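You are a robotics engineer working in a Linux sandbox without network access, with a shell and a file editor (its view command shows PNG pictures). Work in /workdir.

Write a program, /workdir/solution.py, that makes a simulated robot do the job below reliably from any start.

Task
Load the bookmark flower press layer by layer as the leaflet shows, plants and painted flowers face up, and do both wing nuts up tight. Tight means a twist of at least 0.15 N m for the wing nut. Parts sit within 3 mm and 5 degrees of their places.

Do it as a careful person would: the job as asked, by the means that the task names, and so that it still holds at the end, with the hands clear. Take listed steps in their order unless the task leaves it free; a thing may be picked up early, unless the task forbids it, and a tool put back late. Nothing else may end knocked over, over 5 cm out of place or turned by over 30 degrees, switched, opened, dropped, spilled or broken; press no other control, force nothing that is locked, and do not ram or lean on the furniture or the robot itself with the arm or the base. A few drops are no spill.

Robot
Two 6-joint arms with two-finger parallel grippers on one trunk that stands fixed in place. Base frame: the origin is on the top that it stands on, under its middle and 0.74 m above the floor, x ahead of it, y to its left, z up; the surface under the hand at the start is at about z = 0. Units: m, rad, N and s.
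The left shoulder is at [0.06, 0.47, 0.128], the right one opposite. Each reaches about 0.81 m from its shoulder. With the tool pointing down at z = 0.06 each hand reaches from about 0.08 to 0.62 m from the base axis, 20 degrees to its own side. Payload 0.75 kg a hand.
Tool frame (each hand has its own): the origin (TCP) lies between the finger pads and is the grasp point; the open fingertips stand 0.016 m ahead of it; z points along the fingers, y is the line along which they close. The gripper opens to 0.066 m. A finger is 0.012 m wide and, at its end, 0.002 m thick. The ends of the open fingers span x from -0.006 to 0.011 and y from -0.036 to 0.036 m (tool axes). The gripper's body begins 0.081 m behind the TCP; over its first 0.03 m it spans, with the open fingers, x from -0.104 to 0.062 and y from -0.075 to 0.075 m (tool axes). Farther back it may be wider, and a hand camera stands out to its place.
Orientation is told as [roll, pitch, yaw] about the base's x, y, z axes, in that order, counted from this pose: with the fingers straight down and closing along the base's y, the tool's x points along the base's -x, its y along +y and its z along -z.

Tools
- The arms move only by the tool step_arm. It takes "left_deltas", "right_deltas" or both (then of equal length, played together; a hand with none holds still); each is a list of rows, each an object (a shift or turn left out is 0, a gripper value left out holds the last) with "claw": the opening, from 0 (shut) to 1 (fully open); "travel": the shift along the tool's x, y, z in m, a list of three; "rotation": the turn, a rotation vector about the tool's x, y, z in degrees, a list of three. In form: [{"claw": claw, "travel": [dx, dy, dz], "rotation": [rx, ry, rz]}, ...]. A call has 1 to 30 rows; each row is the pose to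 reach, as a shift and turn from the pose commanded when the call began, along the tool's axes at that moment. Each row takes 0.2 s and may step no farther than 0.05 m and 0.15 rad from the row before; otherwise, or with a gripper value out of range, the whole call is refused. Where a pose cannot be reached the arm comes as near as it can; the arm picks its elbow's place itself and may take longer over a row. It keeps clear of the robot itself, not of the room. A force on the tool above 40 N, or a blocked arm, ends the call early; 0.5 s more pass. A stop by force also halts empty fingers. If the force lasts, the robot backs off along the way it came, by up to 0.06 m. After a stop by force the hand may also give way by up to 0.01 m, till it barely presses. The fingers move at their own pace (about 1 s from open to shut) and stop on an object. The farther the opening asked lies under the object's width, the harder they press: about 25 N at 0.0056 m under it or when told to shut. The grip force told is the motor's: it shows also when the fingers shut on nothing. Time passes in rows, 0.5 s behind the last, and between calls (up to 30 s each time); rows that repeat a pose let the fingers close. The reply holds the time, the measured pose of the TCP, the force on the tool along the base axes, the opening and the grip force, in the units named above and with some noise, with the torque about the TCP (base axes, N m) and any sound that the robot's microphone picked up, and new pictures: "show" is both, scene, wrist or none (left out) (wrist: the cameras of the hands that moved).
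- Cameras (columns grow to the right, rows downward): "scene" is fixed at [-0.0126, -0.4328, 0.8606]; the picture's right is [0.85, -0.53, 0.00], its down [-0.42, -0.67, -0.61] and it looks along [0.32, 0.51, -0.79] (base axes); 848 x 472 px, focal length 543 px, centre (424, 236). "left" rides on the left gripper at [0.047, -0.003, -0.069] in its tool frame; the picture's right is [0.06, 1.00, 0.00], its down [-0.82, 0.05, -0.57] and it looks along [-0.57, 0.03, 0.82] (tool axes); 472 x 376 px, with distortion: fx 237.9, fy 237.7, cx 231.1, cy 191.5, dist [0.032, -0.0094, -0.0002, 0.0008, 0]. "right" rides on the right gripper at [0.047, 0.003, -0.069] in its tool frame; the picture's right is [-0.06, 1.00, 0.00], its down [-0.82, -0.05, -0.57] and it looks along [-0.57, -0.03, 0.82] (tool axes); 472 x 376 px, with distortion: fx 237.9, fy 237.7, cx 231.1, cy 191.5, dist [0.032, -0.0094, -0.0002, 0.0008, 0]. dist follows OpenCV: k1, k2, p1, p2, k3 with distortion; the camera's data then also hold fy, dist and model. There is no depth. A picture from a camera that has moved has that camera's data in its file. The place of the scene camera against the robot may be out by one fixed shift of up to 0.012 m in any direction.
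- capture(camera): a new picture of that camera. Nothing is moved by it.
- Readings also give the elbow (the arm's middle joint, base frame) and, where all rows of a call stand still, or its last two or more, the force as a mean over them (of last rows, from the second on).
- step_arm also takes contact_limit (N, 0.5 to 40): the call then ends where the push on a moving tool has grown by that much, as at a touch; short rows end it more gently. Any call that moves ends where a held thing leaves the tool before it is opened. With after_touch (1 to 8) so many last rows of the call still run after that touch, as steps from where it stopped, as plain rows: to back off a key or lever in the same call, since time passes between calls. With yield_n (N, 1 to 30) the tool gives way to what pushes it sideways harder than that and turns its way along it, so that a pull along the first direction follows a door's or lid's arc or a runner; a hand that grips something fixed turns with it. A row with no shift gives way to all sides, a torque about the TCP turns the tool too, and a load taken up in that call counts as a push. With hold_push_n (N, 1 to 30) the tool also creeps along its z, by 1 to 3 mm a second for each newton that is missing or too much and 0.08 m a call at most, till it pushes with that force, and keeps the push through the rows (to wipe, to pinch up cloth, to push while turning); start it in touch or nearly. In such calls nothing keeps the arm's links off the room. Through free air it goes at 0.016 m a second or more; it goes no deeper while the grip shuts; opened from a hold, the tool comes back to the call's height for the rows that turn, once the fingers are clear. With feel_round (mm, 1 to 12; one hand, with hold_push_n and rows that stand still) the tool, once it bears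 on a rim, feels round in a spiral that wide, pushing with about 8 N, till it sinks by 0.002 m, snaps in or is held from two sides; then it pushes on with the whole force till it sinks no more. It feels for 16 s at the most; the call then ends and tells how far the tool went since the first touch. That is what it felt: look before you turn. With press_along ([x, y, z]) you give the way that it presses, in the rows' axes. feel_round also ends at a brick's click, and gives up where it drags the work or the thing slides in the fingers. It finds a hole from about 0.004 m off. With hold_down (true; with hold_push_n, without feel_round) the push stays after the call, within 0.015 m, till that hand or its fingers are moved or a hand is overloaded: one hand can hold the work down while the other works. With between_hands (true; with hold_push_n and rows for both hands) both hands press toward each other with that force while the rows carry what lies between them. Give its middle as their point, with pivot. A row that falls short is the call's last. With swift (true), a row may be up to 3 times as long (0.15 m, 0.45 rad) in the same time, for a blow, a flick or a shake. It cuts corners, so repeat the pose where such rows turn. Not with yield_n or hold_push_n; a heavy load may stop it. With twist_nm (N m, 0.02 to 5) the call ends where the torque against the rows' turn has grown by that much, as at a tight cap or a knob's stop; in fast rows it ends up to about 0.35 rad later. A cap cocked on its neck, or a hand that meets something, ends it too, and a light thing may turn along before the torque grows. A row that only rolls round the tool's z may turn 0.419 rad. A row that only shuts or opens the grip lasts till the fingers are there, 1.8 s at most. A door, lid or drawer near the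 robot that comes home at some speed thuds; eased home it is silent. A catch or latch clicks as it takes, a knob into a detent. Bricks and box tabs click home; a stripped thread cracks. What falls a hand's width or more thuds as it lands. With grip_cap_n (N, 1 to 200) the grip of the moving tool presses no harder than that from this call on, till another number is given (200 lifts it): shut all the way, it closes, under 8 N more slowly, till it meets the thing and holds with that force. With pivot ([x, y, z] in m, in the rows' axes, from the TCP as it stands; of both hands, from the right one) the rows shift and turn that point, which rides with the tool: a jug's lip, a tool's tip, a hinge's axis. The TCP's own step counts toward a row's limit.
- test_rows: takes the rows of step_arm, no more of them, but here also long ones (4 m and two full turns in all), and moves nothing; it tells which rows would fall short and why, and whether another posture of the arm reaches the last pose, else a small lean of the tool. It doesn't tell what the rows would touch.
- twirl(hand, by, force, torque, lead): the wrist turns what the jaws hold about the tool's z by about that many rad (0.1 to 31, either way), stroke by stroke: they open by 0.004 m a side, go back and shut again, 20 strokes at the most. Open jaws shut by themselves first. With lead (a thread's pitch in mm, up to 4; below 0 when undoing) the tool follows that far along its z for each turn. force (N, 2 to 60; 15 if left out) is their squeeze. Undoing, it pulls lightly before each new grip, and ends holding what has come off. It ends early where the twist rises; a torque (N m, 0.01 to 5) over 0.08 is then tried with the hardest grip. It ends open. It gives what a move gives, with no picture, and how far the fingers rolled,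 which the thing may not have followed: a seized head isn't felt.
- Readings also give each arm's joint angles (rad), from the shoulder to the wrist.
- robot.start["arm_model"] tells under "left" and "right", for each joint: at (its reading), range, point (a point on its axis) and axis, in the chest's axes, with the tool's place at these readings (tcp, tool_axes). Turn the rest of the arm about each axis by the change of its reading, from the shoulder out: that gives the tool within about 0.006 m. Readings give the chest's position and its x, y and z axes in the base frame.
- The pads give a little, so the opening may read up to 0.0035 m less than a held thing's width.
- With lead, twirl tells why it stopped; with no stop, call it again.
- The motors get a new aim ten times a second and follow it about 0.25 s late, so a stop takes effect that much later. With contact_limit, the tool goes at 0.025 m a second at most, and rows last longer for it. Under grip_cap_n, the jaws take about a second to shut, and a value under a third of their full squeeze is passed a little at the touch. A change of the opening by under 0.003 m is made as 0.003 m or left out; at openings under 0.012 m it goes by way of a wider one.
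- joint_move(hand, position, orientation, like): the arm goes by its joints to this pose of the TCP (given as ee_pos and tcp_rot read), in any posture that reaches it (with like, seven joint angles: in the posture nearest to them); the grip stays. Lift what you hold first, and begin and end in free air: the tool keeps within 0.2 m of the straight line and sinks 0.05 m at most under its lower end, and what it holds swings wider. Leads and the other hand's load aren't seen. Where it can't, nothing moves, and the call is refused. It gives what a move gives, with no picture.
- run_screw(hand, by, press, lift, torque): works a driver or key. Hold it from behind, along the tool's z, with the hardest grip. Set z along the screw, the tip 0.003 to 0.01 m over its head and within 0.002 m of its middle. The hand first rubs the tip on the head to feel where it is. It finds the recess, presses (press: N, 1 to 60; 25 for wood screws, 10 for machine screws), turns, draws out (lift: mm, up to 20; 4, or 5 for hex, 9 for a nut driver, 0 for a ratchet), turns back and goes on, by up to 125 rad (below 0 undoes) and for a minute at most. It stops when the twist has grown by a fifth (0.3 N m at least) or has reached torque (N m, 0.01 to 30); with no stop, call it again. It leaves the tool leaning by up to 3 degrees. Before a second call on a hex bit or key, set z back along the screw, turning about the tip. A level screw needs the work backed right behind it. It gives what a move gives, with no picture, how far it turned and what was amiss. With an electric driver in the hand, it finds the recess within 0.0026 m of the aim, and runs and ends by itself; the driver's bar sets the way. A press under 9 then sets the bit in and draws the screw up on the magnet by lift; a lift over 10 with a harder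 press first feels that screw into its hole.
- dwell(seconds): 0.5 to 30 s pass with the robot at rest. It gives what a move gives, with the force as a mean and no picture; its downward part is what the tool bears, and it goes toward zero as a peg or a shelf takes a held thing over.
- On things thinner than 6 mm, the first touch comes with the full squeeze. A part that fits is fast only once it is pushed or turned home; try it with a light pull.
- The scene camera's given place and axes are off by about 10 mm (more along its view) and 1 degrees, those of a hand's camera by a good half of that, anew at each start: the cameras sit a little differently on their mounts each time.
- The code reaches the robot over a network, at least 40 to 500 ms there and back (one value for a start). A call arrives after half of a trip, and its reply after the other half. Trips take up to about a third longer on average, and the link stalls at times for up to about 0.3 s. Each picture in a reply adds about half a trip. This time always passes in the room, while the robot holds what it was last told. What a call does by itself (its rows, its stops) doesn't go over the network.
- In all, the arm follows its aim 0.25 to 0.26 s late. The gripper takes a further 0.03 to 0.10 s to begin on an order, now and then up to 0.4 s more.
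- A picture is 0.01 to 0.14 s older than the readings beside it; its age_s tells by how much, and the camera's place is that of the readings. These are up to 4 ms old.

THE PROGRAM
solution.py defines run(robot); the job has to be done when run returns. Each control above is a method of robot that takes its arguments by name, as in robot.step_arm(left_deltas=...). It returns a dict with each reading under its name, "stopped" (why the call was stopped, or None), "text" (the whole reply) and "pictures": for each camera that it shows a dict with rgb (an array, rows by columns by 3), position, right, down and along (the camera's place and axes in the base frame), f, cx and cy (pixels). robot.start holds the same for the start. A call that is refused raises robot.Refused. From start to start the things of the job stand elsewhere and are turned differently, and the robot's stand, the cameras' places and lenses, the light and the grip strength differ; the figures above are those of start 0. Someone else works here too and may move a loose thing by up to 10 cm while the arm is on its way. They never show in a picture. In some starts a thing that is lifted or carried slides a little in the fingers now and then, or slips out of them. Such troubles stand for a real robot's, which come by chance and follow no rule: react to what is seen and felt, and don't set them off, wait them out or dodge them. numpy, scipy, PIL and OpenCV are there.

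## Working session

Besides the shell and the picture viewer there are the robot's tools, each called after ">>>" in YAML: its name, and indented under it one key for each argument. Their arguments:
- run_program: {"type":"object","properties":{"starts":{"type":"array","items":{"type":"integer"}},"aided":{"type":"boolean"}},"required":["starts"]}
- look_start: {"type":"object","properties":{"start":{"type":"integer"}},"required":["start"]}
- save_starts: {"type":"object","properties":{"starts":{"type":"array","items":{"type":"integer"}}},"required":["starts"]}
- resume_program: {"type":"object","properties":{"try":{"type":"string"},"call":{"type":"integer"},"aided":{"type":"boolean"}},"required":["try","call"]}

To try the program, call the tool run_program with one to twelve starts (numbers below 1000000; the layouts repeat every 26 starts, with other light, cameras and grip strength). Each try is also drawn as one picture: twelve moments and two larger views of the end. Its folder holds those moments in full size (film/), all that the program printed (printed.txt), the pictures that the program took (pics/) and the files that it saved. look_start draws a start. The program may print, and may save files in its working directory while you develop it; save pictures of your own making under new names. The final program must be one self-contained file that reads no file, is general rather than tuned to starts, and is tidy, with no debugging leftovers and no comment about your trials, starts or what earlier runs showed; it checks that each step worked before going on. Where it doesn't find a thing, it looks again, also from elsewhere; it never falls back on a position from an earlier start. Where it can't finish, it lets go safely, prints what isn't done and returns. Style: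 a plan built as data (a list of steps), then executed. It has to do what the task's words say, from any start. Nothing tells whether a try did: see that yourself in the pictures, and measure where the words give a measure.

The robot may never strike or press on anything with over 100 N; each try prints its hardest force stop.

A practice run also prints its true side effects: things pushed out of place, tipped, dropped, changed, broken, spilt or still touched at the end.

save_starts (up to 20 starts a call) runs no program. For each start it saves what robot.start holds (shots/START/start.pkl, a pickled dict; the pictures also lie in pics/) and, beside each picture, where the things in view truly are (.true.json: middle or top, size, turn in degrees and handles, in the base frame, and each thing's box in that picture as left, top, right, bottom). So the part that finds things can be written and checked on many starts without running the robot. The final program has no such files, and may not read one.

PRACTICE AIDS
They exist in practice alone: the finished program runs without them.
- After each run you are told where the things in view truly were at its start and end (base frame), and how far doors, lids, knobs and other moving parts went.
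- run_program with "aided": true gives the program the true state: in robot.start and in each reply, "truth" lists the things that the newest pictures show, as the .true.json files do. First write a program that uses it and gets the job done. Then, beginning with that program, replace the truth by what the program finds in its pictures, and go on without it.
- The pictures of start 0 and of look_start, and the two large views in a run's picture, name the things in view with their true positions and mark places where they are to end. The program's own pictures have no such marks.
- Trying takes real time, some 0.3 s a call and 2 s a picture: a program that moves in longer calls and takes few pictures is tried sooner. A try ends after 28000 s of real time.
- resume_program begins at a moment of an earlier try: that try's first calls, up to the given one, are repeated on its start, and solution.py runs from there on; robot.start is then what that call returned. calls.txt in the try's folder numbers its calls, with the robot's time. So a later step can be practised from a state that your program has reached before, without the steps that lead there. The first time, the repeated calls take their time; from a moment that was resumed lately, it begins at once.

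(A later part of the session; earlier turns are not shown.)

>>> run_program:
  starts: [1,2,5,6,7,8,10,12,14,17,20,21]
  aided: true

```text
start 1: the program ran to its end; ended at 45 s after 21 calls; force stops 0; side effects: none; picture: runs/020_start1/film.png
truly, at the start (base frame, m): corrugated card middle [0.275, 0.24, 0.019], turned -90.0 degrees; pansy sheet middle [0.37, -0.27, 0.019], turned -90.0 degrees; pink blotter middle [0.465, 0.24, 0.019], turned -90.0 degrees; corrugated card middle [0.465, -0.27, 0.019], turned -90.0 degrees; fern sheet middle [0.37, 0.24, 0.019], turned -90.0 degrees; pink blotter middle [0.275, -0.27, 0.019], turned -90.0 degrees; painted top board middle [0.47, -0.015, 0.014], turned -90.0 degrees; washer middle [0.26, 0.01, 0.018], turned -90.0 degrees; washer middle [0.26, -0.04, 0.018], turned -90.0 degrees; wing nut middle [0.207, 0.109, 0.009], turned -148.0 degrees; wing nut middle [0.215, -0.049, 0.015], turned -152.0 degrees; press base middle [0.36, -0.015, 0.038], turned -90.0 degrees; blue project board middle [0.375, -0.015, 0.009], turned -90.0 degrees; coloured pencil middle [0.631, 0.461, 0.09], turned -160.0 degrees; coloured pencil middle [0.663, 0.447, 0.084], turned -70.0 degrees; leaflet middle [0.635, -0.015, 0.133], turned -90.0 degrees
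truly, at the end (base frame, m): corrugated card middle [0.275, 0.24, 0.019], turned -90.0 degrees; pansy sheet middle [0.37, -0.27, 0.019], turned -90.0 degrees; pink blotter middle [0.465, 0.24, 0.019], turned -90.0 degrees; corrugated card middle [0.465, -0.27, 0.019], turned -90.0 degrees; fern sheet middle [0.37, 0.24, 0.019], turned -90.0 degrees; pink blotter middle [0.275, -0.27, 0.019], turned -90.0 degrees; painted top board middle [0.425, -0.026, 0.014], turned -93.0 degrees; washer middle [0.26, 0.01, 0.018], turned -90.0 degrees; washer middle [0.26, -0.04, 0.018], turned -90.0 degrees; wing nut middle [0.207, 0.109, 0.009], turned -148.0 degrees; wing nut middle [0.216, -0.048, 0.015], turned -152.0 degrees; press base middle [0.36, -0.015, 0.038], turned -90.0 degrees; blue project board middle [0.375, -0.015, 0.009], turned -90.0 degrees; leaflet middle [0.635, -0.015, 0.133], turned -90.0 degrees; coloured pencil middle [0.631, 0.461, 0.09], turned -160.0 degrees; coloured pencil middle [0.663, 0.447, 0.084], turned -70.0 degrees
the right arm stopped: stopped in row 7 (right hand): the held thing left the tool; the commanded pose is now the measured one

start 2: the program ran to its end; ended at 204 s after 102 calls; force stops 0; side effects: none; picture: runs/020_start2/film.png
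truly, at the start (base frame, m): corrugated card middle [0.275, 0.24, 0.019], turned -90.0 degrees; pansy sheet middle [0.37, -0.27, 0.019], turned -90.0 degrees; pink blotter middle [0.465, 0.24, 0.019], turned -90.0 degrees; corrugated card middle [0.465, -0.27, 0.019], turned -90.0 degrees; fern sheet middle [0.37, 0.24, 0.019], turned -90.0 degrees; pink blotter middle [0.275, -0.27, 0.019], turned -90.0 degrees; painted top board middle [0.441, -0.06, 0.014], turned 94.0 degrees; washer middle [0.26, 0.01, 0.018], turned -90.0 degrees; washer middle [0.26, -0.04, 0.018], turned -90.0 degrees; wing nut middle [0.232, 0.047, 0.015], turned -11.0 degrees; wing nut middle [0.21, -0.062, 0.007], turned 136.0 degrees; press base middle [0.36, -0.015, 0.038], turned -90.0 degrees; blue project board middle [0.375, -0.015, 0.009], turned -90.0 degrees; leaflet middle [0.635, -0.015, 0.133], turned -90.0 degrees; coloured pencil middle [0.631, 0.461, 0.09], turned -160.0 degrees; coloured pencil middle [0.663, 0.447, 0.084], turned -70.0 degrees
truly, at the end (base frame, m): corrugated card middle [0.275, 0.24, 0.019], turned -90.0 degrees; pansy sheet middle [0.37, -0.27, 0.019], turned -90.0 degrees; pink blotter middle [0.465, 0.24, 0.019], turned -90.0 degrees; corrugated card middle [0.465, -0.27, 0.019], turned -90.0 degrees; fern sheet middle [0.37, 0.24, 0.019], turned -90.0 degrees; pink blotter middle [0.275, -0.27, 0.019], turned -90.0 degrees; painted top board middle [0.361, -0.017, 0.029], turned 89.0 degrees; washer middle [0.361, 0.067, 0.036], turned -135.0 degrees; washer middle [0.359, -0.1, 0.036], turned -45.0 degrees; wing nut middle [0.446, 0.09, 0.017], turned -80.0 degrees; wing nut middle [0.211, -0.062, 0.007], turned 136.0 degrees; blue project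 board middle [0.375, -0.015, 0.009], turned -90.0 degrees; press base middle [0.36, -0.016, 0.038], turned -91.0 degrees; leaflet middle [0.635, -0.015, 0.133], turned -90.0 degrees; pink t-shirt middle [0.311, -0.557, 0.032], its own corners (two of the hem, then the upper outer ends) [[0.209, -0.584, 0.002], [0.298, -0.599, 0.001], [0.384, -0.629, 0.003], [0.273, -0.464, 0.001]], the middle of its top edge [0.407, -0.523, 0.009], 23% lying open; coloured pencil middle [0.631, 0.461, 0.09], turned -160.0 degrees
the left arm stopped: stopped in row 22 (left hand): the held thing left the tool; the commanded pose is now the measured one

start 5: the program ran to its end; ended at 289 s after 128 calls; force stops 0; side effects: press base is still touched; press lid is still touched; picture: runs/020_start5/film.png
truly, at the start (base frame, m): corrugated card middle [0.275, 0.24, 0.019], turned -90.0 degrees; pansy sheet middle [0.37, -0.27, 0.019], turned -90.0 degrees; pink blotter middle [0.465, 0.24, 0.019], turned -90.0 degrees; corrugated card middle [0.465, -0.27, 0.019], turned -90.0 degrees; fern sheet middle [0.37, 0.24, 0.019], turned -90.0 degrees; pink blotter middle [0.275, -0.27, 0.019], turned -90.0 degrees; painted top board middle [0.461, -0.003, 0.014], turned -72.0 degrees; washer middle [0.26, 0.01, 0.018], turned -90.0 degrees; washer middle [0.26, -0.04, 0.018], turned -90.0 degrees; wing nut middle [0.222, 0.06, 0.015], turned -39.0 degrees; wing nut middle [0.238, -0.147, 0.015], turned -8.0 degrees; press base middle [0.36, -0.015, 0.038], turned -90.0 degrees; blue project board middle [0.375, -0.015, 0.009], turned -90.0 degrees; coloured pencil middle [0.631, 0.461, 0.09], turned -160.0 degrees; leaflet middle [0.635, -0.015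, 0.133], turned -90.0 degrees; coloured pencil middle [0.663, 0.447, 0.084], turned -70.0 degrees
truly, at the end (base frame, m): corrugated card middle [0.275, 0.24, 0.019], turned -90.0 degrees; pansy sheet middle [0.37, -0.27, 0.019], turned -90.0 degrees; pink blotter middle [0.465, 0.24, 0.019], turned -90.0 degrees; corrugated card middle [0.465, -0.27, 0.019], turned -90.0 degrees; fern sheet middle [0.37, 0.24, 0.019], turned -90.0 degrees; pink blotter middle [0.275, -0.27, 0.019], turned -90.0 degrees; painted top board middle [0.361, -0.017, 0.029], turned -90.0 degrees; washer middle [0.36, 0.066, 0.035], turned -135.0 degrees; washer middle [0.36, -0.1, 0.035], turned -45.0 degrees; wing nut middle [0.224, 0.059, 0.014], turned -39.0 degrees; wing nut middle [0.361, -0.1, 0.072], turned 174.0 degrees; press base middle [0.361, -0.017, 0.037], turned -90.0 degrees; blue project board middle [0.375, -0.015, 0.008], turned -90.0 degrees; leaflet middle [0.635, -0.015, 0.133], turned -90.0 degrees
the wing nut does not stand on its bolt

start 6: the program ran to its end; ended at 500 s after 263 calls; force stops 0; side effects: press base is still touched; press lid is still touched; press nut0 is still touched; picture: runs/020_start6/film.png
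truly, at the start (base frame, m): corrugated card middle [0.275, 0.24, 0.019], turned -90.0 degrees; pansy sheet middle [0.37, -0.27, 0.019], turned -90.0 degrees; pink blotter middle [0.465, 0.24, 0.019], turned -90.0 degrees; corrugated card middle [0.465, -0.27, 0.019], turned -90.0 degrees; fern sheet middle [0.37, 0.24, 0.019], turned -90.0 degrees; pink blotter middle [0.275, -0.27, 0.019], turned -90.0 degrees; painted top board middle [0.47, -0.015, 0.014], turned -90.0 degrees; washer middle [0.26, 0.01, 0.018], turned -90.0 degrees; washer middle [0.26, -0.04, 0.018], turned -90.0 degrees; wing nut middle [0.225, 0.086, 0.015], turned 177.0 degrees; wing nut middle [0.165, -0.134, 0.007], turned 46.0 degrees; press base middle [0.36, -0.015, 0.038], turned -90.0 degrees; blue project board middle [0.375, -0.015, 0.009], turned -90.0 degrees; leaflet middle [0.635, -0.015, 0.133], turned -90.0 degrees
truly, at the end (base frame, m): corrugated card middle [0.275, 0.24, 0.019], turned -90.0 degrees; pansy sheet middle [0.37, -0.27, 0.019], turned -90.0 degrees; pink blotter middle [0.465, 0.24, 0.019], turned -90.0 degrees; corrugated card middle [0.465, -0.27, 0.019], turned -90.0 degrees; fern sheet middle [0.37, 0.24, 0.019], turned -90.0 degrees; pink blotter middle [0.275, -0.27, 0.019], turned -90.0 degrees; painted top board middle [0.368, -0.011, 0.029], turned -93.0 degrees; washer middle [0.372, 0.07, 0.036], turned -129.0 degrees; washer middle [0.364, -0.095, 0.036], turned -41.0 degrees; wing nut middle [0.363, -0.095, 0.073], turned 173.0 degrees; wing nut middle [0.165, -0.134, 0.007], turned 46.0 degrees; press base middle [0.368, -0.012, 0.038], turned -93.0 degrees; blue project board middle [0.375, -0.015, 0.009], turned -90.0 degrees; leaflet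 middle [0.635, -0.015, 0.133], turned -90.0 degrees

start 7: the program ran to its end; ended at 267 s after 126 calls; force stops 0; side effects: press base is still touched; press lid is still touched; picture: runs/020_start7/film.png
truly, at the start (base frame, m): corrugated card middle [0.275, 0.24, 0.019], turned -90.0 degrees; pansy sheet middle [0.37, -0.27, 0.019], turned -90.0 degrees; pink blotter middle [0.465, 0.24, 0.019], turned -90.0 degrees; corrugated card middle [0.465, -0.27, 0.019], turned -90.0 degrees; fern sheet middle [0.37, 0.24, 0.019], turned -90.0 degrees; pink blotter middle [0.275, -0.27, 0.019], turned -90.0 degrees; painted top board middle [0.443, 0.013, 0.014], turned 88.0 degrees; washer middle [0.26, 0.01, 0.018], turned -90.0 degrees; washer middle [0.26, -0.04, 0.018], turned -90.0 degrees; wing nut middle [0.225, 0.075, 0.015], turned 16.0 degrees; wing nut middle [0.249, -0.144, 0.015], turned -153.0 degrees; press base middle [0.36, -0.015, 0.038], turned -90.0 degrees; blue project board middle [0.375, -0.015, 0.009], turned -90.0 degrees; leaflet middle [0.635, -0.015, 0.133], turned -90.0 degrees
truly, at the end (base frame, m): corrugated card middle [0.275, 0.24, 0.019], turned -90.0 degrees; pansy sheet middle [0.37, -0.27, 0.019], turned -90.0 degrees; pink blotter middle [0.465, 0.24, 0.019], turned -90.0 degrees; corrugated card middle [0.465, -0.27, 0.019], turned -90.0 degrees; fern sheet middle [0.37, 0.24, 0.019], turned -90.0 degrees; pink blotter middle [0.275, -0.27, 0.019], turned -90.0 degrees; painted top board middle [0.369, -0.014, 0.029], turned 94.0 degrees; washer middle [0.363, 0.069, 0.036], turned -129.0 degrees; washer middle [0.376, -0.097, 0.036], turned -41.0 degrees; wing nut middle [0.227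, 0.075, 0.015], turned 16.0 degrees; wing nut middle [0.376, -0.097, 0.074], turned 13.0 degrees; press base middle [0.369, -0.014, 0.038], turned -86.0 degrees; blue project board middle [0.375, -0.015, 0.009], turned -90.0 degrees; leaflet middle [0.635, -0.015, 0.133], turned -90.0 degrees; grey project board middle [0.37, 0.075, -0.393], turned -90.0 degrees
the wing nut does not stand on its bolt

start 8: the program ran to its end; ended at 329 s after 156 calls; force stops 0; side effects: press base is still touched; press lid is still touched; picture: runs/020_start8/film.png
truly, at the start (base frame, m): corrugated card middle [0.275, 0.24, 0.019], turned -90.0 degrees; pansy sheet middle [0.37, -0.27, 0.019], turned -90.0 degrees; pink blotter middle [0.465, 0.24, 0.019], turned -90.0 degrees; corrugated card middle [0.465, -0.27, 0.019], turned -90.0 degrees; fern sheet middle [0.37, 0.24, 0.019], turned -90.0 degrees; pink blotter middle [0.275, -0.27, 0.019], turned -90.0 degrees; painted top board middle [0.486, 0.004, 0.014], turned 92.0 degrees; washer middle [0.26, 0.01, 0.018], turned -90.0 degrees; washer middle [0.26, -0.04, 0.018], turned -90.0 degrees; wing nut middle [0.129, 0.147, 0.007], turned 3.0 degrees; wing nut middle [0.158, -0.125, 0.007], turned 58.0 degrees; press base middle [0.36, -0.015, 0.038], turned -90.0 degrees; blue project board middle [0.375, -0.015, 0.009], turned -90.0 degrees; leaflet middle [0.635, -0.015, 0.133], turned -90.0 degrees
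truly, at the end (base frame, m): corrugated card middle [0.275, 0.24, 0.019], turned -90.0 degrees; pansy sheet middle [0.37, -0.27, 0.019], turned -90.0 degrees; pink blotter middle [0.465, 0.24, 0.019], turned -90.0 degrees; corrugated card middle [0.465, -0.27, 0.019], turned -90.0 degrees; fern sheet middle [0.37, 0.24, 0.019], turned -90.0 degrees; pink blotter middle [0.275, -0.27, 0.019], turned -90.0 degrees; painted top board middle [0.361, -0.014, 0.029], turned 90.0 degrees; washer middle [0.36, 0.07, 0.036], turned -135.0 degrees; washer middle [0.361, -0.097, 0.036], turned -45.0 degrees; wing nut middle [0.129, 0.147, 0.007], turned 3.0 degrees; wing nut middle [0.36, 0.069, 0.073], turned -116.0 degrees; press base middle [0.36, -0.014, 0.037], turned -90.0 degrees; blue project board middle [0.375, -0.015, 0.008], turned -90.0 degrees; leaflet middle [0.635, -0.015, 0.133], turned -90.0 degrees
the wing nut does not stand on its bolt

start 10: the program ran to its end; ended at 190 s after 96 calls; force stops 0; side effects: none; picture: runs/020_start10/film.png
truly, at the start (base frame, m): corrugated card middle [0.275, 0.24, 0.019], turned -90.0 degrees; pansy sheet middle [0.37, -0.27, 0.019], turned -90.0 degrees; pink blotter middle [0.465, 0.24, 0.019], turned -90.0 degrees; corrugated card middle [0.465, -0.27, 0.019], turned -90.0 degrees; fern sheet middle [0.37, 0.24, 0.019], turned -90.0 degrees; pink blotter middle [0.275, -0.27, 0.019], turned -90.0 degrees; painted top board middle [0.47, -0.015, 0.014], turned -90.0 degrees; washer middle [0.26, 0.01, 0.018], turned -90.0 degrees; washer middle [0.26, -0.04, 0.018], turned -90.0 degrees; wing nut middle [0.216, 0.067, 0.015], turned -175.0 degrees; wing nut middle [0.275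, -0.081, 0.015], turned -151.0 degrees; press base middle [0.36, -0.015, 0.038], turned -90.0 degrees; blue project board middle [0.375, -0.015, 0.009], turned -90.0 degrees; leaflet middle [0.635, -0.015, 0.133], turned -90.0 degrees
truly, at the end (base frame, m): corrugated card middle [0.275, 0.24, 0.019], turned -90.0 degrees; pansy sheet middle [0.37, -0.27, 0.019], turned -90.0 degrees; pink blotter middle [0.465, 0.24, 0.019], turned -90.0 degrees; corrugated card middle [0.465, -0.27, 0.019], turned -90.0 degrees; fern sheet middle [0.37, 0.24, 0.019], turned -90.0 degrees; pink blotter middle [0.275, -0.27, 0.019], turned -90.0 degrees; painted top board middle [0.361, -0.016, 0.029], turned -91.0 degrees; washer middle [0.361, 0.067, 0.036], turned -136.0 degrees; washer middle [0.36, -0.098, 0.036], turned -32.0 degrees; wing nut middle [0.21, 0.067, 0.013], turned -176.0 degrees; wing nut middle [0.273, -0.081, 0.015], turned -151.0 degrees; press base middle [0.36, -0.016, 0.038], turned -91.0 degrees; blue project board middle [0.375, -0.015, 0.009], turned -90.0 degrees; pink t-shirt middle [0.311, -0.557, 0.032], its own corners (two of the hem, then the upper outer ends) [[0.21, -0.584, 0.002], [0.298, -0.598, 0.001], [0.384, -0.629, 0.003], [0.273, -0.463, 0.001]], the middle of its top edge [0.407, -0.523, 0.009], 23% lying open; leaflet middle [0.635, -0.015, 0.133], turned -90.0 degrees
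the fingers do not get down round the part

start 12: the program ran to its end; ended at 208 s after 101 calls; force stops 0; side effects: press board is still touched; press nut0 is still touched; picture: runs/020_start12/film.png
truly, at the start (base frame, m): corrugated card middle [0.275, 0.24, 0.019], turned -90.0 degrees; pansy sheet middle [0.37, -0.27, 0.019], turned -90.0 degrees; pink blotter middle [0.465, 0.24, 0.019], turned -90.0 degrees; corrugated card middle [0.465, -0.27, 0.019], turned -90.0 degrees; fern sheet middle [0.37, 0.24, 0.019], turned -90.0 degrees; pink blotter middle [0.275, -0.27, 0.019], turned -90.0 degrees; painted top board middle [0.47, -0.015, 0.014], turned -90.0 degrees; washer middle [0.26, 0.01, 0.018], turned -90.0 degrees; washer middle [0.26, -0.04, 0.018], turned -90.0 degrees; wing nut middle [0.213, 0.017, 0.011], turned -1.0 degrees; wing nut middle [0.218, -0.19, 0.015], turned 86.0 degrees; press base middle [0.36, -0.015, 0.038], turned -90.0 degrees; blue project board middle [0.375, -0.015, 0.009], turned -90.0 degrees; leaflet middle [0.635, -0.015, 0.133], turned -90.0 degrees; coloured pencil middle [0.663, 0.447, 0.084], turned -70.0 degrees; pencil pot middle [0.655, 0.47, 0.05], turned -90.0 degrees
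truly, at the end (base frame, m): corrugated card middle [0.275, 0.24, 0.019], turned -90.0 degrees; pansy sheet middle [0.37, -0.27, 0.019], turned -90.0 degrees; pink blotter middle [0.464, 0.24, 0.019], turned -90.0 degrees; corrugated card middle [0.465, -0.27, 0.019], turned -90.0 degrees; fern sheet middle [0.37, 0.24, 0.019], turned -90.0 degrees; pink blotter middle [0.275, -0.27, 0.019], turned -90.0 degrees; painted top board middle [0.36, -0.016, 0.029], turned -91.0 degrees; washer middle [0.36, 0.068, 0.036], turned -135.0 degrees; washer middle [0.359, -0.098, 0.036], turned -45.0 degrees; wing nut middle [0.208, 0.018, 0.007], turned 1.0 degrees; press base middle [0.361, -0.015, 0.038], turned -90.0 degrees; blue project board middle [0.375, -0.015, 0.008], turned -90.0 degrees; coloured pencil middle [0.631, 0.461, 0.09], turned -160.0 degrees; coloured pencil middle [0.663, 0.447, 0.084], turned -70.0 degrees; coloured pencil middle [0.647, 0.491, 0.073], turned 110.0 degrees; pencil pot middle [0.655, 0.47, 0.05], turned -90.0 degrees
the fingers did not close on the part

start 14: the program ran to its end; ended at 33 s after 13 calls; force stops 0; side effects: none; picture: runs/020_start14/film.png
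truly, at the start (base frame, m): corrugated card middle [0.275, 0.34, 0.019], turned -90.0 degrees; pansy sheet middle [0.37, -0.17, 0.019], turned -90.0 degrees; pink blotter middle [0.465, 0.34, 0.019], turned -90.0 degrees; corrugated card middle [0.465, -0.17, 0.019], turned -90.0 degrees; fern sheet middle [0.37, 0.34, 0.019], turned -90.0 degrees; pink blotter middle [0.275, -0.17, 0.019], turned -90.0 degrees; painted top board middle [0.47, 0.085, 0.014], turned -90.0 degrees; washer middle [0.26, 0.11, 0.018], turned -90.0 degrees; washer middle [0.26, 0.06, 0.018], turned -90.0 degrees; wing nut middle [0.217, 0.101, 0.015], turned -177.0 degrees; wing nut middle [0.229, -0.044, 0.015], turned -118.0 degrees; pink t-shirt middle [0.311, -0.457, 0.032], its own corners (two of the hem, then the upper outer ends) [[0.209, -0.484, 0.002], [0.298, -0.499, 0.001], [0.384, -0.529, 0.003], [0.273, -0.364, 0.001]], the middle of its top edge [0.407, -0.423, 0.009], 23% lying open; coloured pencil middle [0.631, 0.561, 0.09], turned -160.0 degrees; coloured pencil middle [0.663, 0.547, 0.084], turned -70.0 degrees; coloured pencil middle [0.648, 0.59, 0.073], turned 110.0 degrees; pencil pot middle [0.655, 0.57, 0.05], turned -90.0 degrees
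truly, at the end (base frame, m): corrugated card middle [0.275, 0.34, 0.019], turned -90.0 degrees; pansy sheet middle [0.37, -0.17, 0.019], turned -90.0 degrees; pink blotter middle [0.465, 0.34, 0.019], turned -90.0 degrees; corrugated card middle [0.465, -0.17, 0.019], turned -90.0 degrees; fern sheet middle [0.37, 0.34, 0.019], turned -90.0 degrees; pink blotter middle [0.275, -0.17, 0.019], turned -90.0 degrees; painted top board middle [0.415, 0.094, 0.022], turned -90.0 degrees; washer middle [0.26, 0.11, 0.018], turned -90.0 degrees; washer middle [0.26, 0.06, 0.018], turned -90.0 degrees; wing nut middle [0.219, 0.101, 0.015], turned -177.0 degrees; wing nut middle [0.229, -0.042, 0.015], turned -118.0 degrees; press base middle [0.36, 0.085, 0.038], turned -90.0 degrees; blue project board middle [0.375, 0.085, 0.009], turned -90.0 degrees; pink t-shirt middle [0.311, -0.457, 0.032], its own corners (two of the hem, then the upper outer ends) [[0.209, -0.484, 0.002], [0.298, -0.499, 0.001], [0.384, -0.529, 0.003], [0.273, -0.364, 0.001]], the middle of its top edge [0.407, -0.423, 0.009], 23% lying open; leaflet middle [0.635, 0.085, 0.133], turned -90.0 degrees
the left arm stopped: stopped in row 7 (left hand): the held thing left the tool; the commanded pose is now the measured one

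start 17: the program ran to its end; ended at 212 s after 102 calls; force stops 0; side effects: press board is still touched; picture: runs/020_start17/film.png
truly, at the start (base frame, m): corrugated card middle [0.275, 0.24, 0.019], turned -90.0 degrees; pansy sheet middle [0.37, -0.27, 0.019], turned -90.0 degrees; pink blotter middle [0.465, 0.24, 0.019], turned -90.0 degrees; corrugated card middle [0.465, -0.27, 0.019], turned -90.0 degrees; fern sheet middle [0.37, 0.24, 0.019], turned -90.0 degrees; pink blotter middle [0.275, -0.27, 0.019], turned -90.0 degrees; painted top board middle [0.47, -0.015, 0.014], turned -90.0 degrees; washer middle [0.26, 0.01, 0.018], turned -90.0 degrees; washer middle [0.26, -0.04, 0.018], turned -90.0 degrees; wing nut middle [0.283, 0.059, 0.015], turned -50.0 degrees; wing nut middle [0.205, -0.174, 0.007], turned -46.0 degrees; press base middle [0.36, -0.015, 0.038], turned -90.0 degrees; blue project board middle [0.375, -0.015, 0.009], turned -90.0 degrees; leaflet middle [0.635, -0.015, 0.133], turned -90.0 degrees
truly, at the end (base frame, m): corrugated card middle [0.275, 0.24, 0.018], turned -90.0 degrees; pansy sheet middle [0.37, -0.27, 0.018], turned -90.0 degrees; pink blotter middle [0.465, 0.24, 0.018], turned -90.0 degrees; corrugated card middle [0.465, -0.27, 0.018], turned -90.0 degrees; fern sheet middle [0.37, 0.24, 0.018], turned -90.0 degrees; pink blotter middle [0.275, -0.27, 0.018], turned -90.0 degrees; painted top board middle [0.36, -0.014, 0.028], turned -90.0 degrees; washer middle [0.36, 0.069, 0.035], turned -135.0 degrees; washer middle [0.361, -0.097, 0.035], turned -45.0 degrees; wing nut middle [0.284, 0.058, 0.014], turned -50.0 degrees; wing nut middle [0.205, -0.173, 0.006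], turned -46.0 degrees; press base middle [0.361, -0.014, 0.037], turned -90.0 degrees; blue project board middle [0.375, -0.015, 0.008], turned -90.0 degrees; coloured pencil middle [0.631, 0.461, 0.09], turned -160.0 degrees; pink t-shirt middle [0.311, -0.557, 0.032], its own corners (two of the hem, then the upper outer ends) [[0.21, -0.584, 0.002], [0.298, -0.598, 0.001], [0.384, -0.629, 0.003], [0.273, -0.463, 0.001]], the middle of its top edge [0.407, -0.523, 0.009], 23% lying open; coloured pencil middle [0.663, 0.447, 0.084], turned -70.0 degrees
the fingers do not get down round the part

start 20: the program ran to its end; ended at 394 s after 191 calls; force stops 0; side effects: press base is still touched; press lid is still touched; picture: runs/020_start20/film.png
truly, at the start (base frame, m): corrugated card middle [0.275, 0.29, 0.019], turned -90.0 degrees; pansy sheet middle [0.37, -0.22, 0.019], turned -90.0 degrees; pink blotter middle [0.465, 0.29, 0.019], turned -90.0 degrees; corrugated card middle [0.465, -0.22, 0.019], turned -90.0 degrees; fern sheet middle [0.37, 0.29, 0.019], turned -90.0 degrees; pink blotter middle [0.275, -0.22, 0.019], turned -90.0 degrees; painted top board middle [0.47, 0.035, 0.014], turned -90.0 degrees; washer middle [0.26, 0.06, 0.018], turned -90.0 degrees; washer middle [0.26, 0.01, 0.018], turned -90.0 degrees; wing nut middle [0.298, 0.161, 0.015], turned 136.0 degrees; wing nut middle [0.211, -0.069, 0.011], turned -9.0 degrees; press base middle [0.36, 0.035, 0.038], turned -90.0 degrees; blue project board middle [0.375, 0.035, 0.009], turned -90.0 degrees; leaflet middle [0.635, 0.065, 0.133], turned -90.0 degrees; coloured pencil middle [0.631, 0.511, 0.09], turned -160.0 degrees; coloured pencil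 middle [0.663, 0.497, 0.084], turned -70.0 degrees
truly, at the end (base frame, m): corrugated card middle [0.275, 0.29, 0.019], turned -90.0 degrees; pansy sheet middle [0.37, -0.22, 0.019], turned -90.0 degrees; pink blotter middle [0.465, 0.29, 0.019], turned -90.0 degrees; corrugated card middle [0.465, -0.22, 0.019], turned -90.0 degrees; fern sheet middle [0.37, 0.29, 0.019], turned -90.0 degrees; pink blotter middle [0.275, -0.22, 0.019], turned -90.0 degrees; painted top board middle [0.366, 0.034, 0.029], turned -93.0 degrees; washer middle [0.371, 0.117, 0.036], turned -140.0 degrees; washer middle [0.362, -0.049, 0.036], turned -49.0 degrees; wing nut middle [0.372, 0.117, 0.074], turned 13.0 degrees; wing nut middle [0.207, -0.068, 0.007], turned 0.0 degrees; press base middle [0.367, 0.034, 0.038], turned -93.0 degrees; blue project board middle [0.375, 0.035, 0.009], turned -90.0 degrees; leaflet middle [0.635, 0.065, 0.133], turned -90.0 degrees

start 21: the program ran to its end; ended at 238 s after 122 calls; force stops 0; side effects: press base is still touched; picture: runs/020_start21/film.png
truly, at the start (base frame, m): corrugated card middle [0.275, 0.24, 0.019], turned -90.0 degrees; pansy sheet middle [0.37, -0.27, 0.019], turned -90.0 degrees; pink blotter middle [0.465, 0.24, 0.019], turned -90.0 degrees; corrugated card middle [0.465, -0.27, 0.019], turned -90.0 degrees; fern sheet middle [0.37, 0.24, 0.019], turned -90.0 degrees; pink blotter middle [0.275, -0.27, 0.019], turned -90.0 degrees; painted top board middle [0.458, -0.056, 0.014], turned -85.0 degrees; washer middle [0.26, 0.01, 0.018], turned -90.0 degrees; washer middle [0.26, -0.04, 0.018], turned -90.0 degrees; wing nut middle [0.205, 0.016, 0.009], turned 132.0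 degrees; wing nut middle [0.202, -0.157, 0.009], turned 83.0 degrees; press base middle [0.36, -0.015, 0.038], turned -90.0 degrees; blue project board middle [0.375, -0.015, 0.009], turned -90.0 degrees; leaflet middle [0.635, -0.015, 0.133], turned -90.0 degrees
truly, at the end (base frame, m): corrugated card middle [0.275, 0.24, 0.018], turned -90.0 degrees; pansy sheet middle [0.37, -0.27, 0.018], turned -90.0 degrees; pink blotter middle [0.465, 0.24, 0.018], turned -90.0 degrees; corrugated card middle [0.465, -0.27, 0.018], turned -90.0 degrees; fern sheet middle [0.37, 0.24, 0.018], turned -90.0 degrees; pink blotter middle [0.275, -0.27, 0.018], turned -90.0 degrees; painted top board middle [0.342, -0.014, 0.029], turned -102.0 degrees; washer middle [0.359, 0.066, 0.035], turned -146.0 degrees; washer middle [0.326, -0.096, 0.035], turned -56.0 degrees; wing nut middle [0.205, 0.016, 0.009], turned 131.0 degrees; wing nut middle [0.359, 0.066, 0.073], turned 70.0 degrees; press base middle [0.343, -0.015, 0.037], turned -102.0 degrees; blue project board middle [0.375, -0.015, 0.008], turned -90.0 degrees; leaflet middle [0.635, -0.015, 0.133], turned -90.0 degrees
the press is not where it was
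```

```bash
cd /workdir; ls; wc -l src/*.py; ls runs | tail -30
```

```text
build.sh
dev.py
exp
pics
runs
shots
solution.py
src
start0
t.py
t1.py
t10.py
t11.py
t12.py
t13.py
t14.py
t15.py
t16.py
t17.py
t18.py
t2.py
t3.py
t4.py
t5.py
t6.py
t7.py
t8.py
t9.py
tab.py
timing.py
tmp
v.py
   142 src/a_geom.py
   115 src/b_view.py
   118 src/c_grid.py
   285 src/d_edges.py
   114 src/e_nut.py
   248 src/f_find.py
    45 src/g_room.py
   376 src/h_arm.py
   429 src/m_job.py
   190 src/n_nuts.py
   253 src/o_screw.py
    77 src/w_debug.py
    67 src/z_main.py
  2459 total
005_start4
006_start3
007_start3
008_start3
009_start3
010_start3
011_start3
012_start3
013_start3
014_start3
015_start3
016_start3
017_start3
018_start3
019_start0
019_start19
019_start5
019_start9
020_start1
020_start10
020_start12
020_start14
020_start17
020_start2
020_start20
020_start21
020_start5
020_start6
020_start7
020_start8
```

```bash
cd /workdir; cat src/h_arm.py
```

```text
# ---------------------------------------------------------------- the arms

class Trouble(Exception):
    """A step did not work out; the message says how."""


TRAVEL_HEIGHT = 0.108


def tool_at(origin, heading, lean=0.0):
    """A tool pose with the fingers down and its camera looking toward heading; lean tips the fingers that way."""
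    return frame(turn([0, 0, heading]) @ turn([0, -lean, 0]) @ TOOL_DOWN, origin)


class Arm:
    """One arm, moved in the mat's frame.

    Every picture of the grid refines a filter over the arm's place against the mat, the offsets of its
    joints and the seat of its camera, so that the readings give the true pose between pictures.
    """

    DRAG = np.array([0.003, 0.012, 0.005, 0.002, 0.003, 0.004])
    SCATTER = np.array([0.001, 0.002, 0.0015, 0.0025, 0.003, 0.002])
    SAG = np.array([0.0, -0.017, -0.007, 0.0, 0.0, 0.0])

    def __init__(self, rig, hand):
        start = rig.robot.start
        self.rig, self.hand = rig, hand
        self.side = 1 if hand == 'left' else -1
        self.chain = Chain(start['arm_model'][hand], frame(np.array(start['chest axes']).T, start['chest position']))
        self.place = np.eye(4)
        self.offsets = np.zeros(6)
        self.mount = None
        self.cover = None
        self.tint = np.ones(3)
        self.sag = self.SAG.copy()
        self.adrift = False
        self.read(start)
        pose, _, axes = self.chain.links(self.joints)
        self.clockwise = np.sign(axes[5] @ pose[:3, 2])
        self.aim = self.joints + self.sag
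        self.looked_from = self.joints

    def read(self, reply):
        self.told = frame(Rotation.from_euler('xyz', reply[self.hand + '_tcp_rot']).as_matrix() @ TOOL_DOWN,
                          reply[self.hand + '_ee_pos'])
        rough = np.array(reply[self.hand + '_joint angles'])[Chain.JOINTS]
        fine = self.chain.solve(self.told, rough)
        self.joints = fine if fine is not None and np.abs(fine - rough).max() < 0.012 else rough
        self.gap = reply[self.hand + '_finger_gap']
        self.force = np.array(reply[self.hand + '_contact_force'])
        self.twist = -float(self.told[:3, 2] @ reply[self.hand + '_torque'])

    def pose_at(self, joints):
        return self.place @ self.chain.forward(joints + self.offsets)

    @property
    def pose(self):
        return self.pose_at(self.joints)

    def joints_for(self, target, near=None):
        """The readings at which the tool truly is at target; None where it can't be."""
        local = inverse(self.place) @ target
        if near is None:
            out = local[:2, 3] - self.chain.points[0, :2]
            swing = np.arctan2(out[1], out[0]) * self.chain.axes[0, 2]
            near = np.array([swing, 0.2, 1.5, 0.0, 1.4, 0.0])
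        joints = self.chain.solve(local, near + self.offsets)
        return None if joints is None else joints - self.offsets

    def slack(self, target):
        """How far (rad) the joints stay from their ends and from a stretched elbow at target."""
        joints = self.joints_for(target)
        if joints is None:
            return -1.0
        joints[5] = wrap(joints[5])
        room = np.minimum(joints - self.chain.limits[:, 0], self.chain.limits[:, 1] - joints)
        return float(min(room.min(), joints[2] - 0.35, joints[4] - 0.25, 1.9 - abs(joints[3])))

    def hull(self, target, gap):
        """Points over the fingers, the gripper and the forearm with the tool at target."""
        points = apply(target, np.vstack([finger_points(gap), BODY]))
        joints = self.joints_for(target)
        if joints is None:
            return points
        elbow, wrist = apply(self.place, self.chain.links(joints + self.offsets)[1][[2, 4]])
        forearm = np.linspace(elbow, wrist, 10)[:, None] + 0.035 * np.vstack([np.eye(3), -np.eye(3)])
        return np.vstack([points, forearm.reshape(-1, 3)])

    # ------------------------------------------------------------ seeing

    def picture(self, reply=None):
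        if reply is None:
            reply = self.rig.call('capture', camera=self.hand)
        return View(reply['pictures'][self.hand], self.tint)

    def calibrate(self, reply):
        """Seats the camera by the fingertips and the arm by the mat; tells whether both were made out."""
        self.tint = colour_cast(reply['pictures'][self.hand])
        view = self.picture(reply)
        mount, mount_cover, share = fit_mount([(view, self.gap)], inverse(self.told) @ view.told)
        if share < 0.7:
            return False
        hide_fingers(view, mount, self.gap)
        camera = Grid(view).first_fix(self.told @ mount)
        if camera is None:
            return False
        place = camera @ inverse(self.told @ mount)
        self.mount = mount
        self.place = flat_frame(0, 0, 0, yaw_of(place))
        self.place[:2, 3] = camera[:2, 3] - (self.place @ self.told @ mount)[:2, 3]
        self.cover = np.diag(np.square([0.03, 0.03, 0.002, 0.005, 0.005, 0.06,
                                        0.025, 0.015, 0.015, 0.035, 0.03, 0.05] + [0.0] * 6))
        self.cover[12:, 12:] = mount_cover
        self._absorb(camera, np.diag(np.square([0.002] * 3 + [0.005] * 3)))
        return True

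    def _changed(self, change):
        return nudged(self.place, change[:6]), self.offsets + change[6:12], nudged(self.mount, change[12:])

    def _camera(self):
        """Where the filter puts the camera, and how that depends on the filter's state."""
        camera = self.pose @ self.mount
        columns = []
        for change in 1e-5 * np.eye(18):
            place, offsets, mount = self._changed(change)
            columns.append(difference(place @ self.chain.forward(self.joints + offsets) @ mount, camera) / 1e-5)
        return camera, np.array(columns).T

    def _absorb(self, seen, noise):
        cover = self.cover
        change = np.zeros(18)
        for _ in range(3):
            camera, slope = self._camera()
            gain = cover @ slope.T @ np.linalg.inv(slope @ cover @ slope.T + noise)
            step = gain @ (difference(seen, camera) + slope @ change) - change
            self.place, self.offsets, self.mount = self._changed(step)
            change += step
        self.cover = (np.eye(18) - gain @ slope) @ cover

    def look(self, reply=None):
        """A new picture, with the camera's true pose."""
        view = self.picture(reply)
        hide_fingers(view, self.mount, self.gap)
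        drift = 0.0004 + 0.001 * min(np.abs(self.joints - self.looked_from).max(), 1.0)
        self.looked_from = self.joints
        self.cover[6:12, 6:12] += drift ** 2 * np.eye(6)
        guess, slope = self._camera()
        doubt = slope @ self.cover @ slope.T
        seen, cover, count = Grid(view).locate(guess, 2 * np.sqrt(np.diag(doubt)) + ([0.003] * 3 + [0.012] * 3))
        noise = 0.5 * cover + np.diag(np.square([0.0001] * 3 + [0.0005] * 3))
        surprise = difference(seen, guess)
        odd = surprise @ np.linalg.solve(doubt + noise, surprise)
        view.on_grid = count >= 150 and np.linalg.norm(surprise[:3]) < 0.022
        if view.on_grid:
            if odd > 30:
                self.cover[6:12, 6:12] += drift ** 2 * min(odd / 6, 100) * np.eye(6)
            self._absorb(seen, noise)
        view.pose = self.pose @ self.mount
        view.tool = self.pose
        trace('look', self.hand, 'n', count, 'surprise', surprise * 1e3, 'odd %.0f' % odd, 'tool', view.tool[:3, 3] * 1e3, view=view)
        return view

    # ------------------------------------------------------------ moving

    def spaced(self, aims):
        """The aims, with more put between those that lie too far apart for one row."""
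        rows = [self.aim]
        for aim in aims:
            step = difference(self.chain.forward(aim), self.chain.forward(rows[-1]))
            most = 0.415 if np.array_equal(aim[:5], rows[-1][:5]) else 0.145
            count = int(max(np.linalg.norm(step[:3]) / 0.048, np.linalg.norm(step[3:]) / most)) + 1
            rows += list(np.linspace(rows[-1], aim, count + 1)[1:])
        return rows[1:]

    def send(self, aims, claw=None, claw_from=0, show=False, **options):
        """Plays rows of joint aims; raises Trouble where the arm is stopped or falls short."""
        aims, reply = self.spaced(aims), None
        for first in range(0, len(aims), 30):
            origin = inverse(self.chain.forward(self.aim))
            rows = []
            for number, aim in enumerate(aims[first:first + 30], first):
                step = origin @ self.chain.forward(aim)
                rows.append({'travel': step[:3, 3].tolist(), 'rotation': np.degrees(turn_of(step)).tolist()})
                if claw is not None and number >= claw_from:
                    rows[-1]['claw'] = float(np.clip(claw / FULL_GAP, 0.0, 1.0))
            last = first + 30 >= len(aims)
            reply = self.rig.call('step_arm', show='wrist' if show and last else 'none',
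                                  **{self.hand + '_deltas': rows}, **options)
            self.aim = aims[first:first + 30][-1]
            trace_joints(self, rows)
            short = [reply[key] for key in reply if 'out of reach' in key]
            if reply['stopped'] or short:
                for arm in self.rig.arms.values() if reply['stopped'] else [self]:
                    arm.aim, arm.adrift = arm.joints.copy(), True
                raise Trouble(f"the {self.hand} arm stopped: {reply['stopped'] or short[0]}")
        return reply

    def path(self, targets, pace):
        """Readings along straight lines through the targets, a row apart."""
        joints, pose, rows = self.joints, self.pose, []
        for target in targets:
            goal = self.joints_for(target)
            if goal is not None:
                goal[5] = wrap(goal[5])
            if goal is None or abs(goal[5]) > self.chain.limits[5, 1] - 0.02:
                raise Trouble(f'the {self.hand} arm cannot reach {np.round(target[:3, 3], 3)}')
            swept = [self.pose_at(joints + (goal - joints) * k / 8) for k in range(9)]
            turned = max(np.linalg.norm(difference(a, b)[3:]) for a, b in zip(swept, swept[1:])) * 8
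            count = int(np.ceil(max(np.linalg.norm(target[:3, 3] - pose[:3, 3]) / pace, turned / 0.115, 1)))
            for share in np.arange(1, count + 1) / count:
                between = joints + (goal - joints) * share
                on_line = frame(self.pose_at(between)[:3, :3], pose[:3, 3] + (target - pose)[:3, 3] * share)
                exact = self.joints_for(on_line, between)
                rows.append(between if exact is None else exact)
            joints, pose = goal, target
        return rows

    def follow(self, rows, hold=1, **options):
        """Leads the joints through these readings, with their friction made up for."""
        before, aims = self.joints, []
        reached, way = before, np.zeros(6)
        for joints in rows:
            moving = np.abs(joints - reached) > 0.5 * self.SCATTER
            way = np.where(moving, np.sign(joints - reached), way)
            reached = np.where(moving, joints, reached)
            aims.append(reached + self.sag + way * self.DRAG)
        reply = self.send(aims + aims[-1:] * hold, **options)
        self.learn_sag(way, (self.joints - before) * way > 2 * self.SCATTER, 0.4)
        return reply

    def learn_sag(self, way, slid, rate):
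        """Joints that have just slid show how far off their aim they balance."""
        self.sag += rate * slid * np.clip(self.aim - self.joints - way * self.DRAG - self.sag, -0.01, 0.01)

    def go(self, *targets, pace=0.035, **options):
        return self.follow(self.path(targets, pace), **options)

    def rise(self, height, **options):
        """Lifts the tool straight up till its point is at this height."""
        if self.pose[2, 3] < height - 0.004:
            return self.go(shifted(self.pose, [0, 0, height - self.pose[2, 3]]), **options)

    def over_to(self, target, look=True, **options):
        """Goes to a pose by way of free air, and looks there."""
        if self.adrift:
            self.rise(TRAVEL_HEIGHT + 0.01, pace=0.015)
            self.reset_to(self.chain.forward(self.joints + self.SAG))
        height = max(TRAVEL_HEIGHT, min(target[2, 3], self.pose[2, 3]))
        stops = [shifted(pose, [0, 0, height - pose[2, 3]]) for pose in (self.pose, target) if pose[2, 3] < height - 0.004]
        if np.linalg.norm((target - self.pose)[:2, 3]) < 0.015 and np.linalg.norm(difference(target, self.pose)[3:]) < 0.2:
            stops = []
        return (self.go_and_look if look else self.go)(*stops, target, **options)

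    def go_and_look(self, *targets, **options):
        return self.look(self.go(*targets, show=True, hold=2, **options))

    def grip(self, gap, **options):
        """Sets the fingers, with the joints aimed where they balance."""
        return self.send([self.joints + self.sag] * 3, claw=gap, claw_from=1, **options)

    @property
    def roll(self):
        """The last joint's angle, counted clockwise as seen from behind the tool."""
        return self.clockwise * self.joints[5]

    def roll_to(self, roll, pace, hold=2, **options):
        """Turns the last joint alone; the fingers, if they are to be set, go first."""
        goal = np.r_[self.aim[:5], self.clockwise * roll]
        rows = np.linspace(self.aim, goal, int(np.ceil(abs(goal[5] - self.aim[5]) / pace)) + 1)
        return self.send(list(rows[0 if 'claw' in options else 1:]) + [goal] * hold, **options)

    def swivel(self, angle, about, pace, **options):
        """Turns the tool clockwise round an axis that lies this far along its x."""
        axis, aims = self.pose @ frame(None, (about, 0, 0)), []
        for step in np.linspace(0, angle, int(np.ceil(abs(angle) / pace)) + 1)[1:]:
            near = self.joints + np.r_[np.zeros(5), self.clockwise * step]
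            joints = self.joints_for(axis @ flat_frame(0, 0, 0, step) @ frame(None, (-about, 0, 0)), near)
            aims.append(self.aim + (near if joints is None else joints) - self.joints)
        return self.send(aims + aims[-1:], **options)

    def bear_down(self, lead):
        """Aims the joints where they balance, but the shoulder this far (rad) beyond, to press lightly."""
        self.send([self.joints + self.sag + [0, lead, 0, 0, 0, 0]])

    def sunk(self, joints, points, height):
        """The joints with the shoulder alone turned till the points are at this mean height."""
        joints = joints.copy()
        for _ in range(2):
            here, lower = (apply(self.pose_at(joints + [0, step, 0, 0, 0, 0]), points)[:, 2].mean() for step in (0, 1e-3))
            joints[1] += 1e-3 * (height - here) / (lower - here)
        return joints

    def misfit(self, joints, target, points, limits, above):
        """The errors of points riding with the tool, and of its lean and height, each over its limit."""
        wanted = apply(target, points)
        height = apply(self.pose_at(joints), points)[:, 2].mean() - wanted[:, 2].mean()
        if above:
            joints = self.sunk(joints, points, wanted[:, 2].mean())
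        pose = self.pose_at(joints)
        errors = (apply(pose, points) - wanted) / [limits[0], limits[0], limits[1]]
        return errors, np.r_[difference(pose, target)[3:] / limits[2], (height - above) / (0.55 * above) if above else 0]

    def dip(self, points, height):
        """Lowers the points to a height by the shoulder alone, so that no other joint can slip them aside."""
        for extra in (0.0, 0.001, 0.002):
            start = self.joints
            goal = self.sunk(start, points, height - extra)
            self.follow([start + (goal - start) * share for share in (0.25, 0.5, 0.75, 1.0)])
            if apply(self.pose, points)[:, 2].mean() < height + 0.0008:
                return

    def settle(self, target, points=((0, 0, TIP),), limits=(0.0006, 0.0015, 0.03), above=0.0, tries=24):
        """Nudges the sticky joints till the points are within the limits (sideways, in height, lean).

        With above, the tool stays about that far over the target, placed so that a dip will bring it there.
        """
        boost, asked = np.zeros(6), np.zeros(6)
        for attempt in range(tries + 1):
            errors, lean = self.misfit(self.joints, target, points, limits, above)
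            worst = max(np.linalg.norm(errors[:, :2], axis=1).max(), np.abs(errors[:, 2]).max(), np.abs(lean).max())
            near = worst <= 1.0 + 0.07 * max(0, attempt - 6)
            if near or attempt == tries:
                trace('settle', attempt, 'worst %.2f' % worst)
                return near
            error = np.r_[errors.ravel(), lean]
            slope = np.array([np.concatenate(self.misfit(self.joints + step, target, points, limits, above), None)
                              - error for step in 1e-5 * np.eye(6)]).T / 1e-5
            best, change = np.inf, None
            for chosen in map(np.array, itertools.product((False, True), repeat=6)):
                if chosen.any():
                    step = np.linalg.lstsq(slope[:, chosen], -error, rcond=None)[0]
                    cost = np.sum((error + slope[:, chosen] @ step) ** 2)
                    cost += np.sum((slope * self.SCATTER)[:, chosen] ** 2)
                    if cost < best:
                        best, change = cost, np.zeros(6)
                        change[chosen] = step
            way, before = np.sign(change), self.joints
            boost = np.where(way == asked, np.minimum(boost, 0.012), 0.0)
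            aim = before + change + self.sag + way * (self.DRAG + boost)
            self.send([(self.aim + aim) / 2, aim])
            moved = (self.joints - before) * way
            boost = np.where(moved < 0.4 * np.abs(change), boost + 0.8 * self.SCATTER + 0.3 * np.abs(change), 0.0)
            asked = way
            self.learn_sag(way, moved > self.SCATTER, 0.3)

    def reset_to(self, told):
        """Goes by the joints to a pose as the readings give it, after which the aim is known exactly."""
        angles = Rotation.from_matrix(told[:3, :3] @ TOOL_DOWN).as_euler('xyz')
        like = self.chain.solve(told, self.joints)
        self.adrift = False
        self.rig.call('joint_move', hand=self.hand, position=told[:3, 3].tolist(), orientation=angles.tolist(),
                      like=np.insert(self.joints if like is None else like, 2, 0.0).tolist())
        aim, self.sag = self.chain.solve(told, self.joints), self.SAG.copy()
        self.aim = self.joints + self.sag if aim is None else aim


class Rig:
    """The robot with both its arms."""

    def __init__(self, robot):
        self.robot = robot
        self.arms = {hand: Arm(self, hand) for hand in ('left', 'right')}

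    def call(self, control, **arguments):
        try:
            reply = getattr(self.robot, control)(**arguments)
        except self.robot.Refused as refusal:
            raise Trouble(f'{control} was refused: {refusal}') from refusal
        for arm in self.arms.values():
            if arm.hand + '_ee_pos' in reply:
                arm.read(reply)
        record(control, arguments, reply)
        return reply
```

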